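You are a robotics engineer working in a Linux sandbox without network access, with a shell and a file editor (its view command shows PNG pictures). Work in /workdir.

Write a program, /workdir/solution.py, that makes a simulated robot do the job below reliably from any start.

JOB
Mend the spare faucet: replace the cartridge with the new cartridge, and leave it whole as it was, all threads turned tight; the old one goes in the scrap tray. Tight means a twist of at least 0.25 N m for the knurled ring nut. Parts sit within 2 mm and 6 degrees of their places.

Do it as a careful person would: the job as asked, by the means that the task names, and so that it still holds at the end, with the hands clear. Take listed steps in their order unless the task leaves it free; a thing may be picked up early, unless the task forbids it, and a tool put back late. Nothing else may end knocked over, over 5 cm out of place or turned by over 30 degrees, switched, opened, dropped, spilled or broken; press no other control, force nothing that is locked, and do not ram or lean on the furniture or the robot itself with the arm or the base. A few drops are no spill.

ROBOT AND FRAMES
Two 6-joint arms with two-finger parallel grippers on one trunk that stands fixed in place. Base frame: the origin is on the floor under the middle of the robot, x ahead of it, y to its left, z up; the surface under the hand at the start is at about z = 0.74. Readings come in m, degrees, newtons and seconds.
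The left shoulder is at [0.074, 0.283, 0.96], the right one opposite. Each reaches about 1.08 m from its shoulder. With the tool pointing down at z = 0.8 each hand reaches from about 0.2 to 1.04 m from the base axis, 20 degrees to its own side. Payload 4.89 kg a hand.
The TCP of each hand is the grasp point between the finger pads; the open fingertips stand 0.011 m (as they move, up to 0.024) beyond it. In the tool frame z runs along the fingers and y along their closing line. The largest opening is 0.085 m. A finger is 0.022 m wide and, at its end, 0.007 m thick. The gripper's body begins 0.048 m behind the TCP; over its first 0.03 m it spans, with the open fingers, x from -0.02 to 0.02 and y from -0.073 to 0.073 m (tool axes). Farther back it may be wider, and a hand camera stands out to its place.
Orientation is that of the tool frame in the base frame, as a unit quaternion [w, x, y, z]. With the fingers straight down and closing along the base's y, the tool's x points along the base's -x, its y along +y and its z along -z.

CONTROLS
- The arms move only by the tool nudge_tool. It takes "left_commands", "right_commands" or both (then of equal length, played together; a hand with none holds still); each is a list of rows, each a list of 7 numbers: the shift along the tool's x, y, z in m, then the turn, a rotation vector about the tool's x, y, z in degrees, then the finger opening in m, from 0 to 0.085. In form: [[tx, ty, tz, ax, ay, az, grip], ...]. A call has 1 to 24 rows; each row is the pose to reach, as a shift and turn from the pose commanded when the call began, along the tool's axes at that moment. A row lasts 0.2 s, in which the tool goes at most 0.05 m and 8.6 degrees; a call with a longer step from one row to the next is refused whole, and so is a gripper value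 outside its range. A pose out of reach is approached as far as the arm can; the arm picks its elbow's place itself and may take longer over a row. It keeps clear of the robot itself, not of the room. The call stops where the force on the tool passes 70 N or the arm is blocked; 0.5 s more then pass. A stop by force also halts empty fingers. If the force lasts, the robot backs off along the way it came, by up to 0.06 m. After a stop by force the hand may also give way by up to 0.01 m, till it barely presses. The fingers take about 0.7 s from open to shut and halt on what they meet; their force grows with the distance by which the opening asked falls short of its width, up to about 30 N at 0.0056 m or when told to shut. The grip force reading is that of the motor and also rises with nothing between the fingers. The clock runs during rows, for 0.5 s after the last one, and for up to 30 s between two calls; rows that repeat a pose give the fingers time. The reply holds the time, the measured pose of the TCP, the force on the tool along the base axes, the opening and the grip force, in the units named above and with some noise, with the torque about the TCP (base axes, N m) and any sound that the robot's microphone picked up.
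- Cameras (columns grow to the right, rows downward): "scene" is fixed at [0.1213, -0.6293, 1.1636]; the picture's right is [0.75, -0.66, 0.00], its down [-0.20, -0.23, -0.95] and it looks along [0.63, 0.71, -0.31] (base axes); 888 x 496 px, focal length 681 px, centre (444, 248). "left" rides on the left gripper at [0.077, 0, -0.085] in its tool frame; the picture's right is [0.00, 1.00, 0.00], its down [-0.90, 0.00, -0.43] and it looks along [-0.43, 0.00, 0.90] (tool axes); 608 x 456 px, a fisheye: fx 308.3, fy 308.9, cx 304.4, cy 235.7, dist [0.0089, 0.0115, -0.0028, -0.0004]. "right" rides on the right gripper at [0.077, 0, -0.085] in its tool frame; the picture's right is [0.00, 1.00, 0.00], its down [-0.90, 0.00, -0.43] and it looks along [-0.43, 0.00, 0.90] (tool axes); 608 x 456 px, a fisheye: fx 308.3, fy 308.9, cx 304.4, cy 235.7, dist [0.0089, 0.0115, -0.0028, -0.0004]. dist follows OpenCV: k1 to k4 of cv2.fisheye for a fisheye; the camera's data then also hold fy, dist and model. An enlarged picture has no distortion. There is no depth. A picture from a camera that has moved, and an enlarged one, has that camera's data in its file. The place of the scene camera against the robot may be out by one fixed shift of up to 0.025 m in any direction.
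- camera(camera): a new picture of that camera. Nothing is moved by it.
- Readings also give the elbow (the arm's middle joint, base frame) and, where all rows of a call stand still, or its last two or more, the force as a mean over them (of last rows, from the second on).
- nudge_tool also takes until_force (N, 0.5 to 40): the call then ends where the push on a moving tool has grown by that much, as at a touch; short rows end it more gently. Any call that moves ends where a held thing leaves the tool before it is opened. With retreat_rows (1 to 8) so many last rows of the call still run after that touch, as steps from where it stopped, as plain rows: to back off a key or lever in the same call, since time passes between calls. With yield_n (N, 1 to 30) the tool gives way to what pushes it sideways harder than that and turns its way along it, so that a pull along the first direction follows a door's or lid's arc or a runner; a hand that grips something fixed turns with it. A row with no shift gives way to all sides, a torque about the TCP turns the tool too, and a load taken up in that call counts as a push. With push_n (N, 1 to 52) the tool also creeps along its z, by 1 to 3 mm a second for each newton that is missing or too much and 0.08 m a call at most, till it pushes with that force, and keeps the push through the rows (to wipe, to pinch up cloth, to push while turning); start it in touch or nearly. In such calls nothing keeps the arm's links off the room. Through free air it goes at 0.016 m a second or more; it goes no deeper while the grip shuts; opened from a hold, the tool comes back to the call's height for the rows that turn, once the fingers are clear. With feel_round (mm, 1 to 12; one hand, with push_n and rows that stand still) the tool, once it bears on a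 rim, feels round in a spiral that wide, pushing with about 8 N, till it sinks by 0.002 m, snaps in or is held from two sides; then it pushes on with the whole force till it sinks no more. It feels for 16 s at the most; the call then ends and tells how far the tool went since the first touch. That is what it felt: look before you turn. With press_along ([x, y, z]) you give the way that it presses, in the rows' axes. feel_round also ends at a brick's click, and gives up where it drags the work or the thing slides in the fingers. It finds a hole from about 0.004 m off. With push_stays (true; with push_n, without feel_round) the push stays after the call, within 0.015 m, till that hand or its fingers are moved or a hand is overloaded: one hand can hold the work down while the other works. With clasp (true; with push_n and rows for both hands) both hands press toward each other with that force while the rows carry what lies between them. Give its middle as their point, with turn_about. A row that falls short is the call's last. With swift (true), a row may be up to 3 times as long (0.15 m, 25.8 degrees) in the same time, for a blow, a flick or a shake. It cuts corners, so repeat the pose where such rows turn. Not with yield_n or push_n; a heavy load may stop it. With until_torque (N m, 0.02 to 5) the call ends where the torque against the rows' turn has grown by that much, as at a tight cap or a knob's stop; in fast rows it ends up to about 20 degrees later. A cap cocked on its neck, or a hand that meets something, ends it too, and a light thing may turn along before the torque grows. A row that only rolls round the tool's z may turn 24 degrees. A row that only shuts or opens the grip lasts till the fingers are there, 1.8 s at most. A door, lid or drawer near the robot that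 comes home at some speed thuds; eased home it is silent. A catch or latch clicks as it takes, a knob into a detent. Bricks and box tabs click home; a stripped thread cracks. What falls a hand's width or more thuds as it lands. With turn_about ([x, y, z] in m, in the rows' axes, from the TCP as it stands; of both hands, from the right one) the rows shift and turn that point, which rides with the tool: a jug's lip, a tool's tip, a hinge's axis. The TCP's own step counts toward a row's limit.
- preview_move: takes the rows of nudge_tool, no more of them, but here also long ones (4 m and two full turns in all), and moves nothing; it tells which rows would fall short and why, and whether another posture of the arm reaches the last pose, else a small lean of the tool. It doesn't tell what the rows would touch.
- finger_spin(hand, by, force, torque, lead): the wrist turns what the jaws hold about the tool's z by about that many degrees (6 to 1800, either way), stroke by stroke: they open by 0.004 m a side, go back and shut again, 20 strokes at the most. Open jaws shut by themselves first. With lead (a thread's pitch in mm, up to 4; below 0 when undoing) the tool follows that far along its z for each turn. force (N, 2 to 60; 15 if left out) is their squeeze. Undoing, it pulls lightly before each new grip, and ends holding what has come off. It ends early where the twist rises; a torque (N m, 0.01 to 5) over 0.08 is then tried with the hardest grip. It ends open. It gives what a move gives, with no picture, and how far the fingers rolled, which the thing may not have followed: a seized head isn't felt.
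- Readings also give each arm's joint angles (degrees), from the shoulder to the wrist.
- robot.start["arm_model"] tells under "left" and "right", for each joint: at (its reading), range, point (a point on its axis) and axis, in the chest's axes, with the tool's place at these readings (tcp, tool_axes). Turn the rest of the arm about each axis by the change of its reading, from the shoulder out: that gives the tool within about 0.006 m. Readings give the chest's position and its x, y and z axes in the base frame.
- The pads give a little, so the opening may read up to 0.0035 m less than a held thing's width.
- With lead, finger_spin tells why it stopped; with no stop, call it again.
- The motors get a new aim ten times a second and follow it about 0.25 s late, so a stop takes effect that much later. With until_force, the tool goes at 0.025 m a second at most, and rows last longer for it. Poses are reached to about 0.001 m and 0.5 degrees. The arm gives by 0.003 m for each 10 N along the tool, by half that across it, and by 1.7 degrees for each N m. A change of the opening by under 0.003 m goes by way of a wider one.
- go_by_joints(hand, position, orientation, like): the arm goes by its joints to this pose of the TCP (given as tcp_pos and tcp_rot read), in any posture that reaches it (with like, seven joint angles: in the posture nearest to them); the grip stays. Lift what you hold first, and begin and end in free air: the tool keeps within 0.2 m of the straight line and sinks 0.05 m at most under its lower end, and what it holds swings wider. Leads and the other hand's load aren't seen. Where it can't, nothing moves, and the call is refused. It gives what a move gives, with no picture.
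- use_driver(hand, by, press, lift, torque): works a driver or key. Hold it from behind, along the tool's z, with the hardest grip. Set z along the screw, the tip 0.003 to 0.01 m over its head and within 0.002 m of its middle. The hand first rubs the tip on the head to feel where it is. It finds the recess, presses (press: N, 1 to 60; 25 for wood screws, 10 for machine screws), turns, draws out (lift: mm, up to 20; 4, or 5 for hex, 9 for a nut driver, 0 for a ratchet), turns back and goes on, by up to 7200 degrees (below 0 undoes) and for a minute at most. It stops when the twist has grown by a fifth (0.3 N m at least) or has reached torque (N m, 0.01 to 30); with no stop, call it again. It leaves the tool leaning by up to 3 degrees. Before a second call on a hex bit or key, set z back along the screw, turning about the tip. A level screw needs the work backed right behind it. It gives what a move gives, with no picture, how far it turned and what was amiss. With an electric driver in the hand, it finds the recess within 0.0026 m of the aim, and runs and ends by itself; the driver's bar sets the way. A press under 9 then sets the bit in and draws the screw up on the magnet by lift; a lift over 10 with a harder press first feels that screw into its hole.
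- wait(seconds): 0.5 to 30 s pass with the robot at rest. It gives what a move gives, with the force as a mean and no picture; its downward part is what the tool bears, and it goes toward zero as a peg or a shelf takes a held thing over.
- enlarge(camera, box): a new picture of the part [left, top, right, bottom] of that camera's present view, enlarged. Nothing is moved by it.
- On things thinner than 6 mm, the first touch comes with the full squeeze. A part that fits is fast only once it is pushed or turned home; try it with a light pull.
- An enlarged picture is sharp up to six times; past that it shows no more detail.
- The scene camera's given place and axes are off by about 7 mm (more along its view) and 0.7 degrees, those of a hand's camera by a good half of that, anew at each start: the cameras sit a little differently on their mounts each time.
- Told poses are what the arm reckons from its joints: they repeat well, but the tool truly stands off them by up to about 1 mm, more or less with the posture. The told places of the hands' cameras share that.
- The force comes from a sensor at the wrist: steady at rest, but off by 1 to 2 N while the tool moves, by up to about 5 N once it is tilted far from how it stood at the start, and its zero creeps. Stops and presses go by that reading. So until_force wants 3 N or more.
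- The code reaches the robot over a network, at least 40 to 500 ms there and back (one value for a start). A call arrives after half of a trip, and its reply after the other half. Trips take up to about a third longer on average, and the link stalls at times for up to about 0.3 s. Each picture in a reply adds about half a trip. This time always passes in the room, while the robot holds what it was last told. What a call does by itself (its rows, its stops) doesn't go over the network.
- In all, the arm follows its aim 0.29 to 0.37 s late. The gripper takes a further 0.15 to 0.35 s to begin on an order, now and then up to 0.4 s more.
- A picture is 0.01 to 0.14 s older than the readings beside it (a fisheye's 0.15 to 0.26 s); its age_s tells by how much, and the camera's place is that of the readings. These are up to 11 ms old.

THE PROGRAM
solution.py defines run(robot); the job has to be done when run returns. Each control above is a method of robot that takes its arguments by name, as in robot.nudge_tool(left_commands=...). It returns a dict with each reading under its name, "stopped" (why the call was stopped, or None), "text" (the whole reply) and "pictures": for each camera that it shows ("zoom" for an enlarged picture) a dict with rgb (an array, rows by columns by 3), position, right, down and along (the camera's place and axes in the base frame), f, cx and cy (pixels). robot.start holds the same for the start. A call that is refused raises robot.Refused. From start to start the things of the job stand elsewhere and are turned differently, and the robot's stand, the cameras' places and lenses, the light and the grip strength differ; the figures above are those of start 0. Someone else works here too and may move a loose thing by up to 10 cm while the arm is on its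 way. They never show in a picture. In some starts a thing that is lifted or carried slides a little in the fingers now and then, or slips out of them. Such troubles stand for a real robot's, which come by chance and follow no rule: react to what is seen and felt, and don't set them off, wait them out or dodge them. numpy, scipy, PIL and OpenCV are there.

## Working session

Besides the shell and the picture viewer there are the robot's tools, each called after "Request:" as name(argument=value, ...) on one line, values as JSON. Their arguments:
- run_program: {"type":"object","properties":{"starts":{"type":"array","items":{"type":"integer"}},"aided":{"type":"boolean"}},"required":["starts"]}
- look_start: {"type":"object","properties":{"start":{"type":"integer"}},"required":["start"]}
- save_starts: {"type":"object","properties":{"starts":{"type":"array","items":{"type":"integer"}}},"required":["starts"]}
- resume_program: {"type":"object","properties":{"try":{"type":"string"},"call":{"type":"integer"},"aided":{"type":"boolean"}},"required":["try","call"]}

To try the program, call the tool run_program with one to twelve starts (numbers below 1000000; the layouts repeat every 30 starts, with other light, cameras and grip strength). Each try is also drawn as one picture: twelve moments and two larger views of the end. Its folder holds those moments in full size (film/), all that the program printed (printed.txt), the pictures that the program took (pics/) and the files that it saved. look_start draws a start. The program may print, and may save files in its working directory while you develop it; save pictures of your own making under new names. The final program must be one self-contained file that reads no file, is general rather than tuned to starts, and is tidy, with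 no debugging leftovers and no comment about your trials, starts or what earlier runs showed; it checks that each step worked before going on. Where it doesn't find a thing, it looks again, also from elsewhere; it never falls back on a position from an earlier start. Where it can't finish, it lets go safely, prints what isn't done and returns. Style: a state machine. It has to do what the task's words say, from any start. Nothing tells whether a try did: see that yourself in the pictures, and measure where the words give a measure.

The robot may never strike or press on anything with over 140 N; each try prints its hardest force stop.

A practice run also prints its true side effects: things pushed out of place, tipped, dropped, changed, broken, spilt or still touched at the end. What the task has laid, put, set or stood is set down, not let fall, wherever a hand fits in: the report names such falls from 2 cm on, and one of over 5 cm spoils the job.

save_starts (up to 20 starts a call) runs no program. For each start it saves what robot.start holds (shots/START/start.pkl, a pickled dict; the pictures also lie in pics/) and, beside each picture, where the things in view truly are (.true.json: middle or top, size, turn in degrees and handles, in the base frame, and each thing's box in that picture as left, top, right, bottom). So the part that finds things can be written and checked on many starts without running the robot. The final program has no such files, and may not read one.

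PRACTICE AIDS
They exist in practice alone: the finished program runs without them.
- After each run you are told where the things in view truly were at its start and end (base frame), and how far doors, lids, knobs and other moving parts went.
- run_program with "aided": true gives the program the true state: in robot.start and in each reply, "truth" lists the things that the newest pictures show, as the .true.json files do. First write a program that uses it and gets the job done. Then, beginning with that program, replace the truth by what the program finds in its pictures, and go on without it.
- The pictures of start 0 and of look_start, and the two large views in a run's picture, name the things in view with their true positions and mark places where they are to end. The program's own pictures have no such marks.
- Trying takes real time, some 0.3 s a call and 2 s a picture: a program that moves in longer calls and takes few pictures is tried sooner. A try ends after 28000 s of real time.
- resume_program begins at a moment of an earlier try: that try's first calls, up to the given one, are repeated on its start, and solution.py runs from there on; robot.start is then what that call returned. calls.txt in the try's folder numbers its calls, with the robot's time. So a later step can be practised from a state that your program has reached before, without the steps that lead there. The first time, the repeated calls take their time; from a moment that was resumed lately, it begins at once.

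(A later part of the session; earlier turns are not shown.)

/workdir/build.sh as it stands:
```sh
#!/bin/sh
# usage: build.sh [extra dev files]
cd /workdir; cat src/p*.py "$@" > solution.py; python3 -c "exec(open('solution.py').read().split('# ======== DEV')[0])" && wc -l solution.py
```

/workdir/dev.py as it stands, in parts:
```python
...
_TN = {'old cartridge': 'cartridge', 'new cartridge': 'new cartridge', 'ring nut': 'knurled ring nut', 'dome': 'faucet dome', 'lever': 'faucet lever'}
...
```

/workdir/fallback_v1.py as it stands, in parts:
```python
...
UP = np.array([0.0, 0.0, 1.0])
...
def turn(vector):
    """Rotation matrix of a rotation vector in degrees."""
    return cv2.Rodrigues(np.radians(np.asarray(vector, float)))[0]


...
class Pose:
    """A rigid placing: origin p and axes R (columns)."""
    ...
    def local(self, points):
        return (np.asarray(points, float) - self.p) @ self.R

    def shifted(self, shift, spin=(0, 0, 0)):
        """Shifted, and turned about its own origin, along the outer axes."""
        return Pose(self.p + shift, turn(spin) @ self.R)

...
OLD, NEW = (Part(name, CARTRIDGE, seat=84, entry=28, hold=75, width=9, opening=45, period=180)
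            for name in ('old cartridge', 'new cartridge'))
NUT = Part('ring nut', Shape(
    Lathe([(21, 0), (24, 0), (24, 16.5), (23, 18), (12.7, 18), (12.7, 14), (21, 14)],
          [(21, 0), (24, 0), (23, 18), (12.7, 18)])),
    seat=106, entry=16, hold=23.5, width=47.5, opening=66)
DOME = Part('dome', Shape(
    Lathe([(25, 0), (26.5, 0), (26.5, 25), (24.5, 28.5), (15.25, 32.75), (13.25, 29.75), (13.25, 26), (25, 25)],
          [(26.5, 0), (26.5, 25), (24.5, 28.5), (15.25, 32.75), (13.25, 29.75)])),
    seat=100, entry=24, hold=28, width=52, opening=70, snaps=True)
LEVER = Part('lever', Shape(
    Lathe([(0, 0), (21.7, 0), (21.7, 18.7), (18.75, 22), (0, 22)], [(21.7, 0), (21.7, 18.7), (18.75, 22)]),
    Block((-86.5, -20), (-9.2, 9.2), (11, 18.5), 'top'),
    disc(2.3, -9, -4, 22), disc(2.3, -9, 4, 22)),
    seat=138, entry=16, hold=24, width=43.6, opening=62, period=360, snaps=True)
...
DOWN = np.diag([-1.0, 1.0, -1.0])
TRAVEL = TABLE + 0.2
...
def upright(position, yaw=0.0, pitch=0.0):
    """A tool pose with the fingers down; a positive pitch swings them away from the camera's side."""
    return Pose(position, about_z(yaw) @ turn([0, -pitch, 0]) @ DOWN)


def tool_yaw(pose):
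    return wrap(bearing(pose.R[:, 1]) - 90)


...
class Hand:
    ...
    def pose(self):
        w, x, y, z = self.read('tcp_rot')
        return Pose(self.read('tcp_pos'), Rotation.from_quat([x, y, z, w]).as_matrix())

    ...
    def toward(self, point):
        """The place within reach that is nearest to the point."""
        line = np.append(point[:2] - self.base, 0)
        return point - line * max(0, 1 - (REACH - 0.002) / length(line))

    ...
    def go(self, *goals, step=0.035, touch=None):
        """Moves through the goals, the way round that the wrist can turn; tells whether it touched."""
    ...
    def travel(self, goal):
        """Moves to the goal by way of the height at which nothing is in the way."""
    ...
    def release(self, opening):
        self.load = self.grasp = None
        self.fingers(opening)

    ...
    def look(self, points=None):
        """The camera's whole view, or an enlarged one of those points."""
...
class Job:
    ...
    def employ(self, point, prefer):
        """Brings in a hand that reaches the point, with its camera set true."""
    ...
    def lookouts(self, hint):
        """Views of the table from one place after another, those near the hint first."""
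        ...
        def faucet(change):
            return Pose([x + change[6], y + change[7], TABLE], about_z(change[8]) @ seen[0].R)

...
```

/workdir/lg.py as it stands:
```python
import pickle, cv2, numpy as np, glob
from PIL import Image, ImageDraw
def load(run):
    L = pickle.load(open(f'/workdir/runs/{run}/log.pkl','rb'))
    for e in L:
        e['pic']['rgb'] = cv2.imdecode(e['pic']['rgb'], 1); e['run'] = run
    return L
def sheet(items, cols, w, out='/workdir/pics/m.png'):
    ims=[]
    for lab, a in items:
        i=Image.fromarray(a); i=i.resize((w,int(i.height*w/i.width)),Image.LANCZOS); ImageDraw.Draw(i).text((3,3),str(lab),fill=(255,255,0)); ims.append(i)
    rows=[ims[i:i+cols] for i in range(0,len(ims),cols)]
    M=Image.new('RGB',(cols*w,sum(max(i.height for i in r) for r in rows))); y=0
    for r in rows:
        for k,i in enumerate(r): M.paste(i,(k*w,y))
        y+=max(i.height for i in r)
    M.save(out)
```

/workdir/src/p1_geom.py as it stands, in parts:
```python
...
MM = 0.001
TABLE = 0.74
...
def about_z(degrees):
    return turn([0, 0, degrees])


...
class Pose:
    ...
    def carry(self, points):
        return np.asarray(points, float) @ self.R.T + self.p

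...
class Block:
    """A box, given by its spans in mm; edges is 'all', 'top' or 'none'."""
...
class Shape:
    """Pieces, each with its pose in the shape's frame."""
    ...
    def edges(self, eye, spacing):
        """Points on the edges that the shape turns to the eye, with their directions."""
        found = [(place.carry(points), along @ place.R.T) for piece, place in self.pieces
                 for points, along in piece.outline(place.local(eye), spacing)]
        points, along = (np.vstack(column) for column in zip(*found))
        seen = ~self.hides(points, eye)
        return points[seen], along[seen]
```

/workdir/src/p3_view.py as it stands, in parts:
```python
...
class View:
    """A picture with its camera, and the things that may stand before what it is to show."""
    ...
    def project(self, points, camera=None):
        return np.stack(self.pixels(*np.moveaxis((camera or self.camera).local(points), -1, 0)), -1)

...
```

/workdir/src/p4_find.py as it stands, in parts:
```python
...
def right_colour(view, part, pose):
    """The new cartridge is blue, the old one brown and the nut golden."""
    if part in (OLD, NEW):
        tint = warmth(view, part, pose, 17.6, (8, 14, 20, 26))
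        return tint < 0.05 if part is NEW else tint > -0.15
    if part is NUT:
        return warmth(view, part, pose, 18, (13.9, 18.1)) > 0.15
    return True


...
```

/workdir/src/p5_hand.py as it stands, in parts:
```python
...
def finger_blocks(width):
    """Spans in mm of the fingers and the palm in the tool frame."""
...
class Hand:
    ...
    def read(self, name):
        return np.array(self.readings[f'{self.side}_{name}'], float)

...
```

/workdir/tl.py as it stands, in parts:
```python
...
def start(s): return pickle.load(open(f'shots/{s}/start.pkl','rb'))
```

View /workdir/pics/m.png

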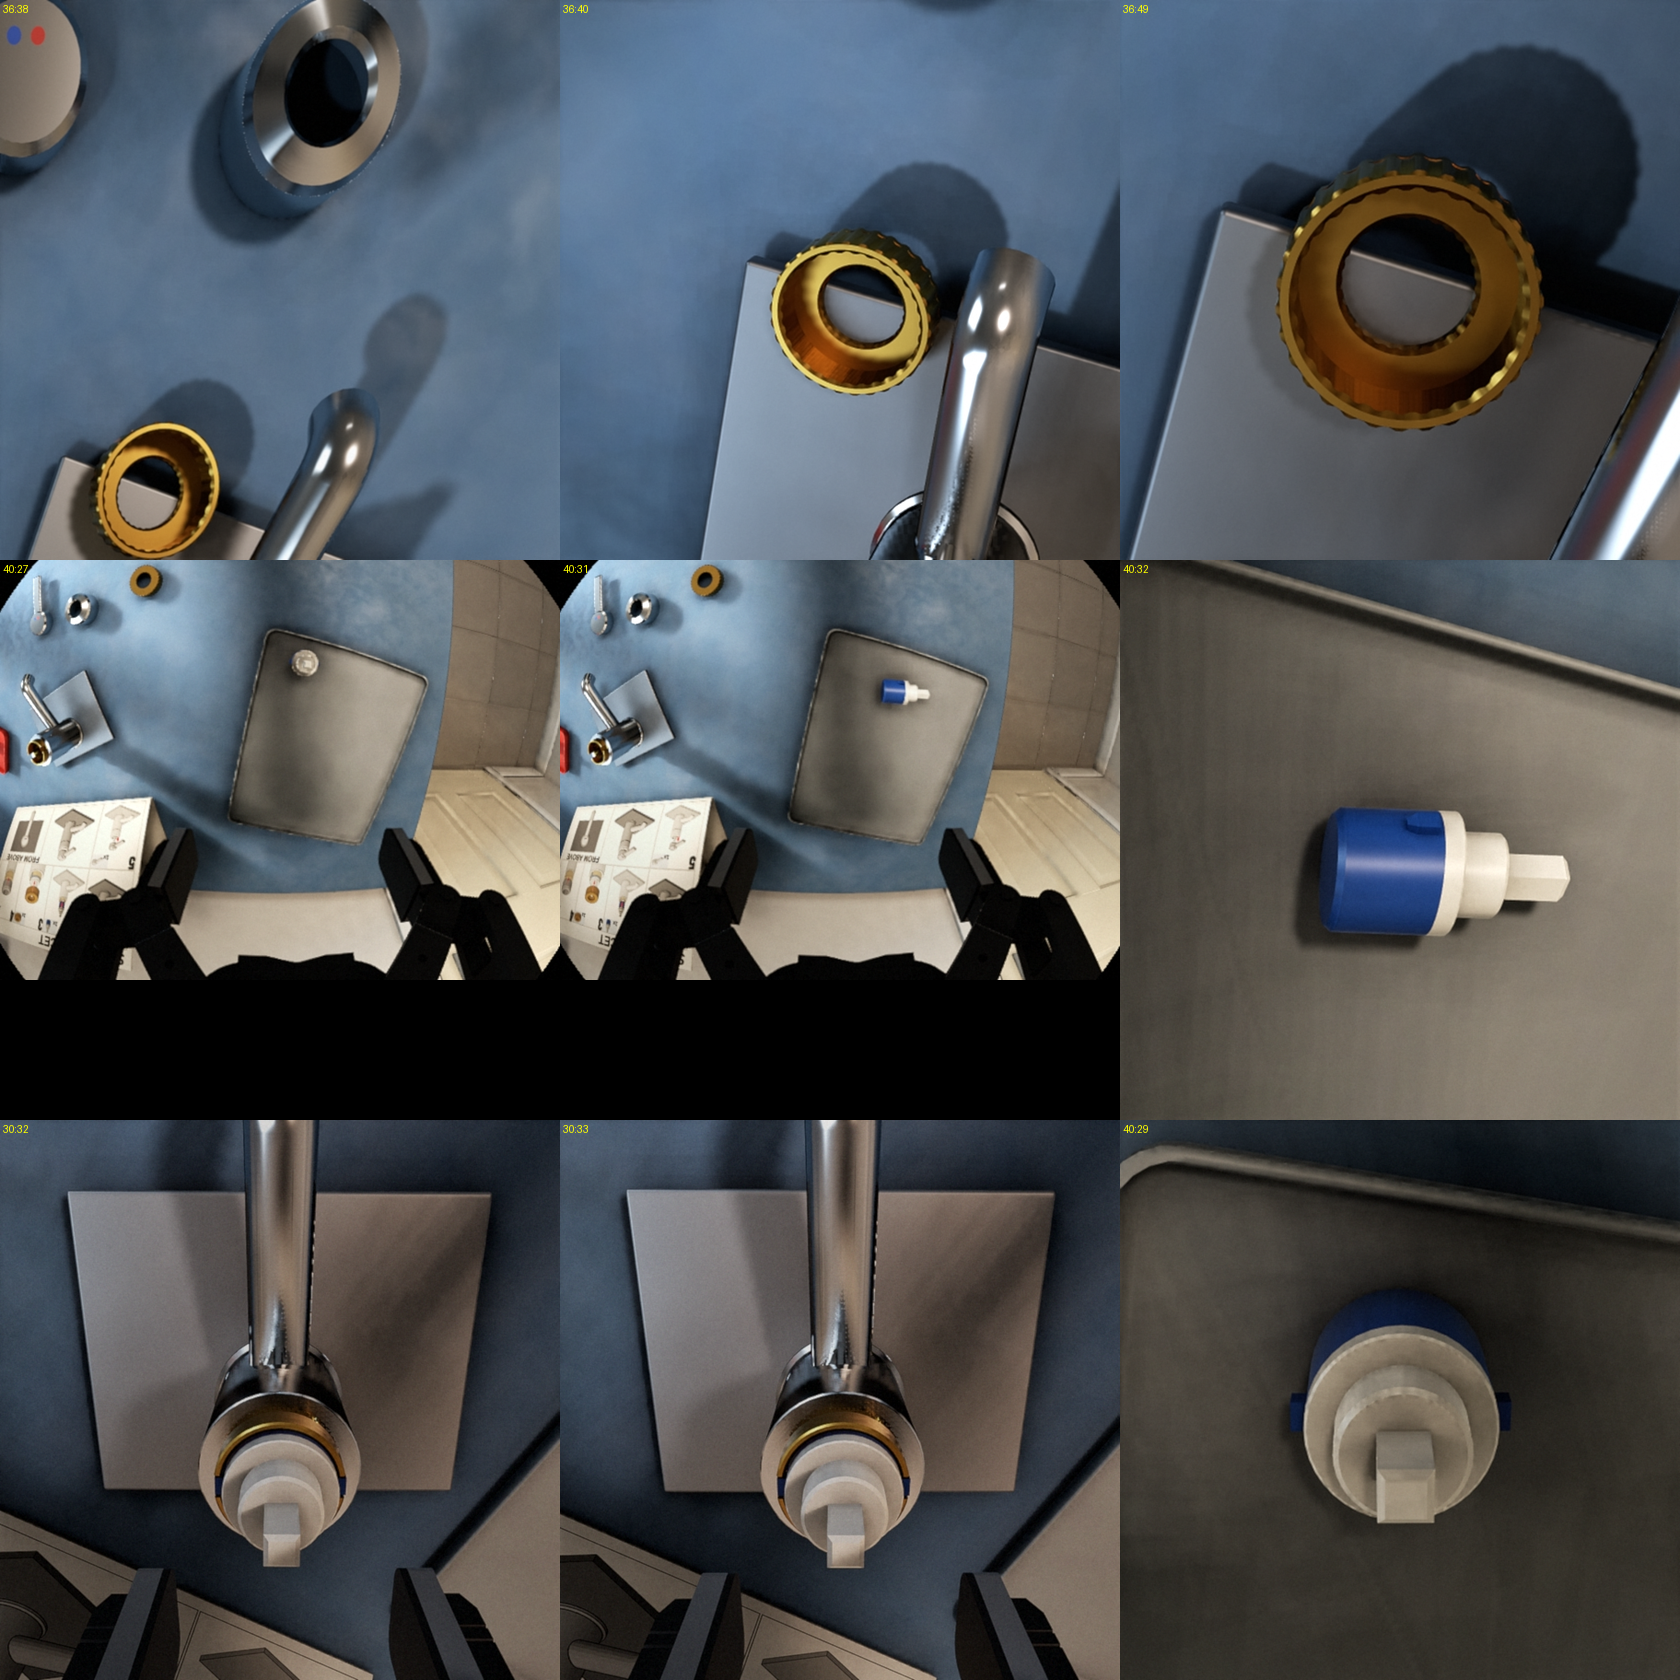

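```bash
cd /workdir && sed -i 's/17.6, (8, 14, 20, 26))/17.6, (6, 10, 14, 18))/' src/p4_find.py
cat > x_drop.py <<'E'


def prepare(job, robot):
    import types
    seed = int(abs(robot.start['left_tcp_pos'][0] * 1e4 + robot.start['pictures']['scene']['rgb'][::50, ::50].sum()))
    rng = np.random.default_rng(seed)
    forced = seed % 3 != 0
    print('forced', forced)

    def drop(self):
        hand, part = self.hand, self.part
        _S['state'] = 'drop'
        if forced:
            y = {LEVER: 0.12, DOME: -0.1, NUT: 0.25, OLD: -0.2, NEW: 0.3}[part]
            pitch = rng.choice([85, 85, 125, 135]) if part in (LEVER, DOME, NUT) else 70
            side = 90 * hand.sign
            if part is LEVER and pitch == 85:
                hand.travel(upright([0.46, y, 1.0], 0))
                hand.go(Pose([0.46, y, 0.95], turn([-72 * hand.sign, 0, 0]) @ DOWN))
                hand.go(hand.pose.shifted(-UP * 0.11), touch=6, step=0.005)
            elif pitch <= 85:
                hand.travel(upright([0.46, y, 1.0], side))
                hand.go(upright([0.46, y, 0.95], side, -72))
                hand.go(hand.pose.shifted(-UP * 0.165), touch=6, step=0.005)
            else:
                hand.travel(upright([0.5, y, 1.0], 0))
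                hand.go(upright([0.55, y, 0.97], 0, 40))
                hand.go(upright([0.55, y, 0.97], 0, 88))
        else:
            goal = np.array([max(0.43, self.faucet.p[0] - 0.21), 0.5 * self.faucet.p[1] + rng.uniform(-0.1, 0.1), TRAVEL])
            if part in (OLD, NEW):
                goal = np.append(self.faucet.p[:2] + [0, -0.2 if part is OLD else 0.03], TRAVEL)
            hand.travel(upright(hand.pose.p + (goal - hand.pose.p) * rng.uniform(0.1, 0.8), tool_yaw(hand.pose)))
        at = hand.pose.p
        hand.release(0.085)
        hand.go(hand.pose.shifted(UP * max(0, 1.02 - hand.pose.p[2])))
        _S['truth'].pop(_TN[part.name], None)
        for view in self.lookouts(at):
            if _TN[part.name] in _S['truth']:
                break
        t = _S['truth'].get(_TN[part.name])
        print(part.name, forced and pitch, 'from', at.round(2), t and (t['centre'], t['tilt']), t and (self.faucet.local(t['centre']) * 1000).round())
        if t and t['centre'][2] > 0.7:
            c = np.array(t['centre'])
            try:
                hand = self.employ(c, prefer=self.hand.side)
                box = c + np.array(list(itertools.product((-1, 1), (-1, 1), (-0.3, 0.3)))) * (0.07 if part is LEVER else 0.048)
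                _S['state'] = 'close'
                for dy in (-0.05, 0.05, 0):
                    hand.travel(upright(hand.toward(np.array([c[0], c[1] + dy, TRAVEL]))))
                    hand.look(box)
            except Setback as e:
                print(e)
        if part is OLD:
            self.scrapped = True
        return self.finish if part is NEW else self.choose
    job.park = job.scrap = job.fit = types.MethodType(drop, job)
E
./build.sh dev.py x_drop.py; python3 -c "
import pickle,glob,numpy as np
s=pickle.load(open(sorted(glob.glob('shots/*/start.pkl'))[0],'rb'))
print(s['arm_model']['left']); print(s['left_joint angles'], s['chest position'])"
```

```text
1491 solution.py
{'at': [-5.99, 13.98, 0.0, 81.24, 95.24, 89.97, -5.98], 'range': [[-170.0, 170.0], [-95.0, 112.0], [0.0, 0.0], [2.0, 164.0], [-66.0, 273.0], [-170.0, 170.0], [-175.0, 175.0]], 'point': [[0.06, 0.42, 0.0], [0.0744, 0.2828, 0.0], [0.0744, 0.2828, 0.0], [0.1628, 0.4238, 0.4124], [0.5511, 0.4645, 0.3767], [0.5643, 0.3382, 0.3767], [0.6638, 0.3486, 0.2767]], 'axis': [[0.0, 0.0, -1.0], [-0.1044, 0.9945, 0.0], [0.0, 0.0, 0.0], [-0.1044, 0.9945, 0.0], [0.1044, -0.9945, 0.0], [0.9945, 0.1044, 0.0002], [-0.0003, 0.0005, 1.0]], 'slides': [False, False, False, False, False, False, False], 'tcp': [0.6639, 0.3485, 0.1347], 'tool_axes': [[-1.0, -0.0003, -0.0003], [-0.0003, 1.0, -0.0005], [0.0003, -0.0005, -1.0]]}
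[-6.0, 14.0, 0.0, 81.2, 95.2, 90.0, -6.0] [0.0002, -0.0, 0.96]
```

```bash
cd /workdir && python3 - <<'E'
s=open('x_drop.py').read()
s=s.replace("""                hand.go(upright([0.55, y, 0.97], 0, 40))
                hand.go(upright([0.55, y, 0.97], 0, 88))
        else""","""                hand.go(upright([0.55, y, 1.02], 0, 40))
                hand.go(upright([0.55, y, 1.02], 0, 112))
        else""")
s=s.replace("""        hand.go(hand.pose.shifted(UP * max(0, 1.02 - hand.pose.p[2])))
""","""        hand.go(hand.pose.shifted(UP * max(0, 1.02 - hand.pose.p[2])))
        hand.go(upright(hand.pose.p, tool_yaw(hand.pose)))
""")
open('x_drop.py','w').write(s)
E
./build.sh dev.py x_drop.py
```

```text
1492 solution.py
```

Request:
run_program(starts=[60,61,62,63,64,65,66,67,68,69,70,71], aided=true)

```text
start 60: the program ran to its end; ended at 357 s after 201 calls; force stops 0; side effects: none; picture: runs/023_start60/film.png
truly, at the start (base frame, m): spare faucet middle [0.723, 0.088, 0.796], turned -62.0 degrees; new cartridge middle [0.67, 0.293, 0.779], turned -26.0 degrees; faucet dome middle [0.761, 0.108, 0.857], turned -62.0 degrees; faucet lever middle [0.731, 0.093, 0.889], turned -62.0 degrees; scrap tray top [0.728, -0.297, 0.744], turned -87.0 degrees
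truly, at the end (base frame, m): spare faucet middle [0.723, 0.088, 0.796], turned -62.0 degrees; new cartridge middle [0.469, 0.26, 0.758], turned -1.0 degrees; knurled ring nut middle [0.56, 0.327, 0.753], turned -2.0 degrees; faucet dome middle [0.461, -0.02, 0.756], turned 2.0 degrees; faucet lever middle [0.482, 0.073, 0.751], turned 161.0 degrees; cartridge middle [0.46, -0.16, 0.758], turned -180.0 degrees; scrap tray top [0.728, -0.297, 0.744], turned -87.0 degrees; parts tray middle [0.684, 0.365, 0.746], turned -95.0 degrees; scrap tray middle [0.728, -0.297, 0.75], turned -87.0 degrees; dish soap bar middle [0.655, -0.7, 0.748], turned -87.0 degrees
forced True
lever 85 from [0.46 0.12 0.84] ([0.482, 0.073, 0.751], 0) [-264.   99.   11.]
dome 85 from [ 0.46 -0.1   0.82] ([0.461, -0.02, 0.756], 180) [-326.   28.   16.]
ring nut 125 from [0.55 0.25 1.02] ([0.56, 0.327, 0.753], 0) [-75. 288.  13.]
old cartridge 70 from [ 0.46 -0.2   0.79] ([0.46, -0.16, 0.758], 90) [-391.  -95.   18.]
new cartridge 70 from [0.46 0.3  0.79] ([0.469, 0.26, 0.758], 90) [-185.  271.   18.]
Not done: the new cartridge is not fitted anew; the ring nut is not fitted anew; the dome is not fitted anew; the lever is not fitted anew.
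t 357.4 cpu 25

start 61: the program ran to its end; ended at 419 s after 199 calls; force stops 0; side effects: none; picture: runs/023_start61/film.png
truly, at the start (base frame, m): spare faucet middle [0.712, 0.016, 0.796], turned -100.0 degrees; new cartridge middle [0.792, 0.4, 0.779], turned 143.0 degrees; faucet dome middle [0.754, 0.008, 0.857], turned -100.0 degrees; faucet lever middle [0.721, 0.014, 0.889], turned -100.0 degrees; cartridge middle [0.754, 0.008, 0.859], turned -100.0 degrees; scrap tray top [0.865, -0.271, 0.744], turned -68.0 degrees; parts tray middle [0.806, 0.459, 0.746], turned -103.0 degrees
truly, at the end (base frame, m): spare faucet middle [0.712, 0.016, 0.796], turned -100.0 degrees; new cartridge middle [0.453, 0.203, 0.775], turned 151.0 degrees; knurled ring nut middle [0.458, 0.277, 0.749], turned 104.0 degrees; faucet dome middle [0.558, -0.133, 0.756], turned -136.0 degrees; faucet lever middle [0.495, 0.064, 0.751], turned 151.0 degrees; cartridge middle [0.447, -0.161, 0.758], turned -180.0 degrees; scrap tray top [0.865, -0.271, 0.744], turned -68.0 degrees; dish soap bar middle [0.705, -0.65, 0.748], turned -87.0 degrees
forced True
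lever 85 from [0.46 0.12 0.84] ([0.495, 0.064, 0.751], 0) [-264.    8.   11.]
dome 135 from [ 0.55 -0.1   1.02] ([0.558, -0.133, 0.756], 180) [-167. -174.   16.]
ring nut 85 from [0.46 0.25 0.79] ([0.458, 0.277, 0.749], 180) [-337.  213.    9.]
old cartridge 70 from [ 0.46 -0.2   0.79] ([0.447, -0.161, 0.758], 90) [-272. -221.   18.]
new cartridge 70 from [0.46 0.3  0.79] ([0.453, 0.203, 0.775], 0) [-332.  138.   35.]
Not done: the new cartridge is not fitted anew; the ring nut is not fitted anew; the dome is not fitted anew; the lever is not fitted anew.
t 419.3 cpu 24

start 62: the program ran to its end; ended at 318 s after 185 calls; force stops 0; side effects: mixer worn was dropped, not set down; mixer cartridge was dropped, not set down; mixer nut was dropped, not set down; picture: runs/023_start62/film.png
truly, at the start (base frame, m): spare faucet middle [0.555, 0.028, 0.796], turned -94.0 degrees; new cartridge middle [0.693, 0.107, 0.775], turned 102.0 degrees; faucet dome middle [0.598, 0.025, 0.857], turned -94.0 degrees; faucet lever middle [0.565, 0.028, 0.889], turned -94.0 degrees; scrap tray top [0.655, -0.282, 0.744], turned -83.0 degrees; scrap tray middle [0.655, -0.282, 0.75], turned -83.0 degrees; parts tray middle [0.632, 0.349, 0.746], turned -82.0 degrees; spare faucet leaflet middle [0.873, -0.079, 0.873], turned -94.0 degrees
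truly, at the end (base frame, m): spare faucet middle [0.555, 0.028, 0.796], turned -94.0 degrees; new cartridge middle [0.633, 0.074, 0.787], turned 104.0 degrees; knurled ring nut middle [0.423, -0.004, 0.749], turned -127.0 degrees; faucet dome middle [0.298, 0.02, 0.767], turned 64.0 degrees; faucet lever middle [0.521, -0.063, 0.76], turned -22.0 degrees; cartridge middle [0.548, -0.092, 0.758], turned -6.0 degrees; scrap tray top [0.655, -0.282, 0.744], turned -83.0 degrees; parts tray middle [0.632, 0.349, 0.746], turned -82.0 degrees; scrap tray middle [0.655, -0.282, 0.75], turned -83.0 degrees
forced False
lever False from [0.58 0.02 0.94] ([0.517, -0.06, 0.76], 170) [-74. -91.  20.]
dome False from [0.49 0.03 0.94] ([0.298, 0.02, 0.767], 90) [-298.  -25.   27.]
ring nut False from [ 0.49 -0.04  0.94] ([0.423, -0.004, 0.749], 180) [-172.  -40.    9.]
old cartridge False from [ 0.6  -0.02  0.94] ([0.548, -0.092, 0.758], 90) [ -42. -120.   18.]
new cartridge False from [0.63 0.07 0.94] ([0.633, 0.074, 0.787], 0) [31. 52. 47.]
Not done: the new cartridge is not fitted anew; the ring nut is not fitted anew; the dome is not fitted anew; the lever is not fitted anew.
t 318.0 cpu 23

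start 63: the program ran to its end; ended at 367 s after 199 calls; force stops 0; side effects: none; picture: runs/023_start63/film.png
truly, at the start (base frame, m): spare faucet middle [0.645, 0.056, 0.796], turned -137.0 degrees; new cartridge middle [0.554, 0.304, 0.779], turned 70.0 degrees; faucet dome middle [0.674, 0.025, 0.857], turned -137.0 degrees; faucet lever middle [0.652, 0.049, 0.889], turned -137.0 degrees; scrap tray top [0.668, -0.225, 0.744], turned -121.0 degrees; scrap tray middle [0.668, -0.225, 0.75], turned -121.0 degrees
truly, at the end (base frame, m): spare faucet middle [0.645, 0.056, 0.796], turned -137.0 degrees; new cartridge middle [0.462, 0.26, 0.758], turned -180.0 degrees; knurled ring nut middle [0.511, 0.254, 0.749], turned 37.0 degrees; faucet dome middle [0.594, -0.153, 0.756], turned 12.0 degrees; faucet lever middle [0.571, 0.067, 0.756], turned -41.0 degrees; cartridge middle [0.461, -0.156, 0.758], turned -180.0 degrees; scrap tray top [0.668, -0.225, 0.744], turned -121.0 degrees; parts tray middle [0.634, 0.41, 0.746], turned -91.0 degrees; scrap tray middle [0.668, -0.225, 0.75], turned -121.0 degrees; dish soap bar middle [0.605, -0.7, 0.748], turned -87.0 degrees
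forced True
lever 85 from [0.46 0.12 0.84] ([0.571, 0.067, 0.756], 154) [-101.  -47.   16.]
dome 135 from [ 0.55 -0.1   1.02] ([0.594, -0.153, 0.756], 180) [  77. -179.   16.]
ring nut 125 from [0.55 0.25 1.02] ([0.511, 0.254, 0.749], 180) [-279.   36.    9.]
old cartridge 70 from [ 0.46 -0.2   0.78] ([0.461, -0.156, 0.758], 90) [ -14. -279.   18.]
new cartridge 70 from [0.46 0.3  0.78] ([0.462, 0.26, 0.758], 90) [-319.    4.   18.]
Not done: the new cartridge is not fitted anew; the ring nut is not fitted anew; the dome is not fitted anew; the lever is not fitted anew.
t 366.9 cpu 24

start 64: the program ran to its end; ended at 256 s after 177 calls; force stops 0; side effects: mixer worn was dropped, not set down; mixer nut was dropped, not set down; mixer lever was dropped, not set down; picture: runs/023_start64/film.png
truly, at the start (base frame, m): spare faucet middle [0.65, -0.022, 0.796], turned -71.0 degrees; new cartridge middle [0.725, 0.145, 0.775], turned 158.0 degrees; faucet dome middle [0.69, -0.009, 0.857], turned -71.0 degrees; faucet lever middle [0.659, -0.019, 0.889], turned -71.0 degrees; scrap tray top [0.818, -0.329, 0.744], turned -106.0 degrees; parts tray middle [0.736, 0.376, 0.746], turned -86.0 degrees
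truly, at the end (base frame, m): spare faucet middle [0.65, -0.022, 0.796], turned -71.0 degrees; new cartridge middle [0.74, 0.113, 0.758], turned 106.0 degrees; knurled ring nut middle [0.6, 0.011, 0.761], turned -63.0 degrees; faucet dome middle [0.179, 0.075, 0.062], turned -139.0 degrees; faucet lever middle [0.478, -0.012, 0.751], turned 103.0 degrees; cartridge middle [0.775, -0.193, 0.758], turned -170.0 degrees; scrap tray top [0.818, -0.329, 0.744], turned -106.0 degrees; parts tray middle [0.736, 0.376, 0.746], turned -86.0 degrees
forced False
lever False from [ 0.56 -0.05  0.94] ([0.478, -0.012, 0.751], 180) [-203.   65.   11.]
dome False from [ 0.65 -0.01  0.94] ([0.179, 0.075, 0.062], 180) [-459.  244. -678.]
ring nut False from [0.6  0.01 0.94] ([0.6, 0.011, 0.761], 0) [-80.  48.  21.]
old cartridge False from [ 0.69 -0.11  0.94] ([0.775, -0.193, 0.758], 90) [  18. -202.   18.]
new cartridge False from [0.71 0.08 0.94] ([0.74, 0.113, 0.758], 90) [87. 98. 18.]
Not done: the new cartridge is not fitted anew; the ring nut is not fitted anew; the dome is not fitted anew; the lever is not fitted anew.
t 255.9 cpu 24

start 65: the program ran to its end; ended at 349 s after 203 calls; force stops 0; side effects: none; picture: runs/023_start65/film.png
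truly, at the start (base frame, m): spare faucet middle [0.607, 0.098, 0.796], turned -83.0 degrees; new cartridge middle [0.774, 0.381, 0.779], turned 12.0 degrees; faucet dome middle [0.649, 0.103, 0.857], turned -83.0 degrees; faucet lever middle [0.616, 0.099, 0.889], turned -83.0 degrees; scrap tray top [0.84, -0.276, 0.744], turned -92.0 degrees; parts tray middle [0.704, 0.471, 0.746], turned -77.0 degrees
truly, at the end (base frame, m): spare faucet middle [0.607, 0.098, 0.796], turned -83.0 degrees; new cartridge middle [0.48, 0.132, 0.758], turned -110.0 degrees; knurled ring nut middle [0.466, 0.267, 0.749], turned 99.0 degrees; faucet dome middle [0.458, -0.02, 0.756], turned -3.0 degrees; faucet lever middle [0.589, 0.314, 0.751], turned -173.0 degrees; cartridge middle [0.463, -0.161, 0.758], turned 179.0 degrees; scrap tray top [0.84, -0.276, 0.744], turned -92.0 degrees; parts tray middle [0.704, 0.471, 0.746], turned -77.0 degrees; dish soap bar middle [0.655, -0.65, 0.748], turned -87.0 degrees
forced True
lever 135 from [0.55 0.12 1.02] ([0.589, 0.314, 0.751], 0) [-35. 217.  11.]
dome 85 from [ 0.46 -0.1   0.82] ([0.458, -0.02, 0.756], 180) [-206.  -99.   16.]
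ring nut 85 from [0.46 0.25 0.78] ([0.466, 0.244, 0.764], 90) [-165.  163.   24.]
old cartridge 70 from [ 0.46 -0.2   0.78] ([0.463, -0.161, 0.758], 90) [-217. -238.   18.]
new cartridge 70 from [0.46 0.3  0.82] ([0.48, 0.132, 0.758], 90) [-163.   51.   18.]
Not done: the new cartridge is not fitted anew; the ring nut is not fitted anew; the dome is not fitted anew; the lever is not fitted anew.
t 349.4 cpu 27

start 66: the program ran to its end; ended at 345 s after 200 calls; force stops 0; side effects: none; picture: runs/023_start66/film.png
truly, at the start (base frame, m): spare faucet middle [0.759, -0.029, 0.796], turned -107.0 degrees; new cartridge middle [0.637, 0.267, 0.779], turned -140.0 degrees; faucet dome middle [0.799, -0.041, 0.857], turned -107.0 degrees; faucet lever middle [0.768, -0.032, 0.889], turned -107.0 degrees; scrap tray top [0.778, -0.298, 0.744], turned -112.0 degrees; scrap tray middle [0.778, -0.298, 0.75], turned -112.0 degrees; parts tray middle [0.76, 0.363, 0.746], turned -95.0 degrees
truly, at the end (base frame, m): spare faucet middle [0.759, -0.029, 0.796], turned -107.0 degrees; new cartridge middle [0.428, 0.255, 0.758], turned 23.0 degrees; knurled ring nut middle [0.468, 0.286, 0.749], turned 96.0 degrees; faucet dome middle [0.649, -0.195, 0.756], turned -62.0 degrees; faucet lever middle [0.44, 0.127, 0.751], turned -103.0 degrees; cartridge middle [0.462, -0.16, 0.758], turned 180.0 degrees; scrap tray top [0.778, -0.298, 0.744], turned -112.0 degrees; parts tray middle [0.76, 0.363, 0.746], turned -95.0 degrees
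forced True
lever 125 from [0.55 0.12 1.02] ([0.44, 0.127, 0.751], 180) [-393.   54.   11.]
dome 135 from [ 0.55 -0.1   1.02] ([0.649, -0.195, 0.756], 180) [ -98. -192.   16.]
ring nut 85 from [0.46 0.25 0.79] ([0.468, 0.286, 0.749], 180) [-412.  215.    9.]
old cartridge 70 from [ 0.46 -0.2   0.78] ([0.462, -0.16, 0.758], 90) [-288. -211.   18.]
new cartridge 70 from [0.46 0.3  0.79] ([0.428, 0.255, 0.758], 90) [-443.  175.   18.]
Not done: the new cartridge is not fitted anew; the ring nut is not fitted anew; the dome is not fitted anew; the lever is not fitted anew.
t 345.2 cpu 24

start 67: the program ran to its end; ended at 372 s after 206 calls; force stops 0; side effects: none; picture: runs/023_start67/film.png
truly, at the start (base frame, m): spare faucet middle [0.631, 0.025, 0.796], turned -42.0 degrees; new cartridge middle [0.605, 0.255, 0.775], turned 31.0 degrees; faucet dome middle [0.659, 0.057, 0.857], turned -42.0 degrees; faucet lever middle [0.637, 0.032, 0.889], turned -42.0 degrees; cartridge middle [0.659, 0.057, 0.859], turned -42.0 degrees; scrap tray top [0.646, -0.258, 0.744], turned -97.0 degrees; parts tray middle [0.642, 0.449, 0.746], turned -91.0 degrees; scrap tray middle [0.646, -0.258, 0.75], turned -97.0 degrees
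truly, at the end (base frame, m): spare faucet middle [0.631, 0.025, 0.796], turned -42.0 degrees; new cartridge middle [0.462, 0.26, 0.768], turned -177.0 degrees; knurled ring nut middle [0.46, 0.291, 0.749], turned 135.0 degrees; faucet dome middle [0.442, 0.013, 0.767], turned 75.0 degrees; faucet lever middle [0.491, 0.057, 0.751], turned 168.0 degrees; cartridge middle [0.474, -0.163, 0.758], turned -176.0 degrees; scrap tray top [0.646, -0.258, 0.744], turned -97.0 degrees; parts tray middle [0.642, 0.449, 0.746], turned -91.0 degrees; dish soap bar middle [0.605, -0.6, 0.748], turned -87.0 degrees; scrap tray middle [0.646, -0.258, 0.75], turned -97.0 degrees
forced True
lever 85 from [0.46 0.12 0.84] ([0.491, 0.057, 0.751], 0) [-113.  124.   11.]
dome 85 from [ 0.46 -0.1   0.82] ([0.442, 0.013, 0.767], 90) [-178.  131.   27.]
ring nut 85 from [0.46 0.25 0.79] ([0.46, 0.29, 0.749], 180) [ 39. 304.   9.]
old cartridge 70 from [ 0.46 -0.2   0.78] ([0.474, -0.163, 0.758], 90) [-288.   -7.   18.]
new cartridge 70 from [0.46 0.3  0.78] ([0.462, 0.26, 0.768], 70) [ 20. 284.  28.]
Not done: the new cartridge is not fitted anew; the ring nut is not fitted anew; the dome is not fitted anew; the lever is not fitted anew.
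t 372.4 cpu 24

start 68: the program ran to its end; ended at 362 s after 201 calls; force stops 0; side effects: none; picture: runs/023_start68/film.png
truly, at the start (base frame, m): spare faucet middle [0.756, 0.089, 0.796], turned -120.0 degrees; new cartridge middle [0.706, 0.382, 0.779], turned -26.0 degrees; faucet dome middle [0.793, 0.068, 0.857], turned -120.0 degrees; faucet lever middle [0.764, 0.084, 0.889], turned -120.0 degrees; cartridge middle [0.793, 0.068, 0.859], turned -120.0 degrees; scrap tray top [0.775, -0.297, 0.744], turned -98.0 degrees
truly, at the end (base frame, m): spare faucet middle [0.756, 0.089, 0.796], turned -120.0 degrees; new cartridge middle [0.462, 0.257, 0.758], turned 0.0 degrees; knurled ring nut middle [0.622, 0.262, 0.749], turned 139.0 degrees; faucet dome middle [0.454, -0.022, 0.756], turned 4.0 degrees; faucet lever middle [0.472, 0.082, 0.751], turned -40.0 degrees; cartridge middle [0.474, -0.167, 0.758], turned 176.0 degrees; scrap tray top [0.775, -0.297, 0.744], turned -98.0 degrees
forced True
lever 125 from [0.55 0.12 1.02] ([0.472, 0.082, 0.751], 180) [-283. -150.   11.]
dome 85 from [ 0.46 -0.1   0.82] ([0.454, -0.022, 0.756], 180) [-247. -249.   16.]
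ring nut 125 from [0.55 0.25 1.02] ([0.622, 0.262, 0.749], 0) [-245.   82.    9.]
old cartridge 70 from [ 0.46 -0.2   0.79] ([0.474, -0.167, 0.758], 90) [-157. -363.   18.]
new cartridge 70 from [0.46 0.3  0.78] ([0.462, 0.257, 0.758], 90) [-382.   -3.   18.]
Not done: the new cartridge is not fitted anew; the ring nut is not fitted anew; the dome is not fitted anew; the lever is not fitted anew.
t 362.3 cpu 25

start 69: the program ran to its end; ended at 341 s after 194 calls; force stops 0; side effects: mixer worn was dropped, not set down; picture: runs/023_start69/film.png
truly, at the start (base frame, m): spare faucet middle [0.775, -0.02, 0.796], turned -51.0 degrees; new cartridge middle [0.652, 0.355, 0.779], turned 129.0 degrees; faucet dome middle [0.808, 0.006, 0.857], turned -51.0 degrees; faucet lever middle [0.782, -0.014, 0.889], turned -51.0 degrees; scrap tray top [0.937, -0.331, 0.744], turned -60.0 degrees; parts tray middle [0.764, 0.329, 0.746], turned -103.0 degrees
truly, at the end (base frame, m): spare faucet middle [0.775, -0.02, 0.796], turned -51.0 degrees; new cartridge middle [0.559, 0.103, 0.758], turned -10.0 degrees; knurled ring nut middle [0.68, 0.004, 0.755], turned -68.0 degrees; faucet dome middle [0.663, 0.051, 0.757], turned -60.0 degrees; faucet lever middle [0.809, 0.158, 0.762], turned 172.0 degrees; cartridge middle [0.808, -0.086, 0.787], turned -51.0 degrees; scrap tray top [0.937, -0.331, 0.744], turned -60.0 degrees; parts tray middle [0.764, 0.329, 0.746], turned -103.0 degrees
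forced False
lever False from [0.66 0.07 0.94] ([0.809, 0.158, 0.762], 89) [ 96. 117.  22.]
dome False from [0.67 0.05 0.94] ([0.671, 0.045, 0.757], 0) [-82. 116.  17.]
ring nut False from [0.7  0.   0.94] ([0.68, 0.004, 0.755], 17) [-101.   78.   15.]
old cartridge False from [ 0.81 -0.09  0.94] ([0.808, -0.086, 0.787], 0) [-59. -70.  47.]
new cartridge False from [0.76 0.14 0.94] ([0.559, 0.103, 0.758], 90) [-131.  234.   18.]
Not done: the new cartridge is not fitted anew; the ring nut is not fitted anew; the dome is not fitted anew; the lever is not fitted anew.
t 340.7 cpu 25

start 70: the program ran to its end; ended at 292 s after 187 calls; force stops 0; side effects: mixer worn was dropped, not set down; mixer nut was dropped, not set down; mixer lever was dropped, not set down; mixer cartridge was dropped, not set down; picture: runs/023_start70/film.png
truly, at the start (base frame, m): spare faucet middle [0.649, -0.095, 0.796], turned -72.0 degrees; new cartridge middle [0.598, 0.331, 0.779], turned 85.0 degrees; faucet dome middle [0.689, -0.082, 0.857], turned -72.0 degrees; faucet lever middle [0.658, -0.092, 0.889], turned -72.0 degrees; cartridge middle [0.689, -0.082, 0.859], turned -72.0 degrees; scrap tray top [0.694, -0.367, 0.744], turned -117.0 degrees; scrap tray middle [0.694, -0.367, 0.75], turned -117.0 degrees; parts tray middle [0.738, 0.368, 0.746], turned -104.0 degrees
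truly, at the end (base frame, m): spare faucet middle [0.649, -0.095, 0.796], turned -72.0 degrees; new cartridge middle [0.608, 0.288, 0.779], turned 85.0 degrees; knurled ring nut middle [0.54, -0.073, 0.764], turned -82.0 degrees; faucet dome middle [0.511, -0.06, 0.757], turned -73.0 degrees; faucet lever middle [0.495, -0.154, 0.751], turned 97.0 degrees; cartridge middle [0.749, -0.214, 0.758], turned -62.0 degrees; scrap tray top [0.694, -0.367, 0.744], turned -117.0 degrees; scrap tray middle [0.694, -0.367, 0.75], turned -117.0 degrees; parts tray middle [0.738, 0.368, 0.746], turned -104.0 degrees
forced False
lever False from [ 0.53 -0.11  0.94] ([0.495, -0.154, 0.751], 180) [-209.  -12.   11.]
dome False from [ 0.58 -0.05  0.94] ([0.516, -0.061, 0.757], 0) [-161.   71.   17.]
ring nut False from [ 0.56 -0.07  0.94] ([0.54, -0.073, 0.764], 52) [-142.   52.   24.]
old cartridge False from [ 0.69 -0.23  0.94] ([0.749, -0.214, 0.758], 90) [  17. -144.   18.]
new cartridge False from [0.61 0.29 0.94] ([0.608, 0.288, 0.779], 0) [ 36. 377.  39.]
Not done: the new cartridge is not fitted anew; the ring nut is not fitted anew; the dome is not fitted anew; the lever is not fitted anew.
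t 292.4 cpu 26

start 71: the program ran to its end; ended at 321 s after 167 calls; force stops 0; side effects: none; picture: runs/023_start71/film.png
truly, at the start (base frame, m): spare faucet middle [0.721, 0.023, 0.796], turned -79.0 degrees; new cartridge middle [0.688, 0.337, 0.779], turned -84.0 degrees; faucet dome middle [0.762, 0.032, 0.857], turned -79.0 degrees; faucet lever middle [0.73, 0.025, 0.889], turned -79.0 degrees; cartridge middle [0.762, 0.032, 0.859], turned -79.0 degrees; scrap tray top [0.749, -0.318, 0.744], turned -86.0 degrees; parts tray middle [0.725, 0.363, 0.746], turned -97.0 degrees
truly, at the end (base frame, m): spare faucet middle [0.721, 0.024, 0.796], turned -79.0 degrees; new cartridge middle [0.459, 0.255, 0.758], turned 0.0 degrees; knurled ring nut middle [0.465, -0.169, 0.764], turned -177.0 degrees; faucet dome middle [0.459, -0.053, 0.756], turned 0.0 degrees; faucet lever middle [0.457, 0.033, 0.751], turned -101.0 degrees; cartridge middle [0.464, -0.164, 0.761], turned -179.0 degrees; scrap tray top [0.749, -0.318, 0.744], turned -86.0 degrees; parts tray middle [0.725, 0.363, 0.746], turned -97.0 degrees; scrap tray middle [0.749, -0.318, 0.75], turned -86.0 degrees
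forced True
lever 85 from [0.46 0.12 0.84] ([0.457, 0.033, 0.751], 0) [-300.   58.   11.]
drop: the dome slipped out of the fingers
lift: the ring nut slipped out of the fingers
old cartridge 70 from [ 0.46 -0.2   0.79] ([0.464, -0.164, 0.761], 83) [-331. -135.   21.]
new cartridge 70 from [0.46 0.3  0.79] ([0.459, 0.255, 0.758], 90) [-256.  278.   18.]
Not done: the new cartridge is not fitted anew; the ring nut is not fitted anew; the dome is not fitted anew; the lever is not fitted anew.
t 321.1 cpu 25
```

```bash
cd /workdir && cat > dv.py <<'E'
import glob,sys,pickle,time
for f in sorted(glob.glob('/workdir/src/p[1-5]_*.py')): exec(compile(open(f).read(),f,'exec'))
import lg
np.set_printoptions(precision=4, suppress=True, linewidth=200)
TN = {'old cartridge': 'cartridge', 'new cartridge': 'new cartridge', 'ring nut': 'knurled ring nut', 'dome': 'faucet dome', 'lever': 'faucet lever'}
PARTS={p.name:p for p in (OLD,NEW,NUT,DOME,LEVER)}
def mkview(e,mount=None):
    if mount is None and e['mount']: mount=Pose(*e['mount'])
    return View(e['pic'],mount,[(Shape(*[Block(*s,'none') for s in finger_blocks(e['width'])]),Pose(*e['pose']))])
def overlay(v,items,sp=1.0*MM,img=None):
    im=(v.rgb.copy() if img is None else img)
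    for sh,po in items:
        P,_=v.edges(sh,po,sp)
        for u in v.project(po.carry(P)):
            cv2.circle(im,tuple(np.round(u*16).astype(int)),12,(0,255,0),-1,cv2.LINE_AA,4)
    return im
def tfaucet(T):
    t=T['spare faucet']; y=t['yaw']+90
    return Pose([*(np.array(t['centre'][:2])+0.0425*about_z(y)[:2,0]),TABLE],about_z(y))
def cases(runs):
    """(run, part, truth, wide views, close views)"""
    for run in runs:
        L=lg.load(run)
        for name in TN:
            w=[e for e in L if e['part']==name and e['tag']=='drop']; c=[e for e in L if e['part']==name and e['tag']=='close']
            if len(c)==3: yield run,PARTS[name],c[-1]['truth'][TN[name]],w,c
R23=['023_start%d'%i for i in range(60,72)]
E
python3 - <<'E'
exec(open('/workdir/dv.py').read())
it=[]
for run,p,t,w,c in cases(R23):
    if p is LEVER and t['tilt']>5 or p is DOME and t['tilt']>5 and run[-2:] in('60','61','62','67','63'): it.append((f"{run[-2:]} {p.name} {t['tilt']}",c[0]['pic']['rgb']))
print(len(it), t)
lg.sheet(it,4,480)
E
```

```text
12 {'name': 'faucet lever', 'centre': [0.457, 0.033, 0.751], 'size': [0.044, 0.11, 0.022], 'yaw': -101.0, 'tilt': 0, 'foot_top_z': [0.74, 0.762]}
```

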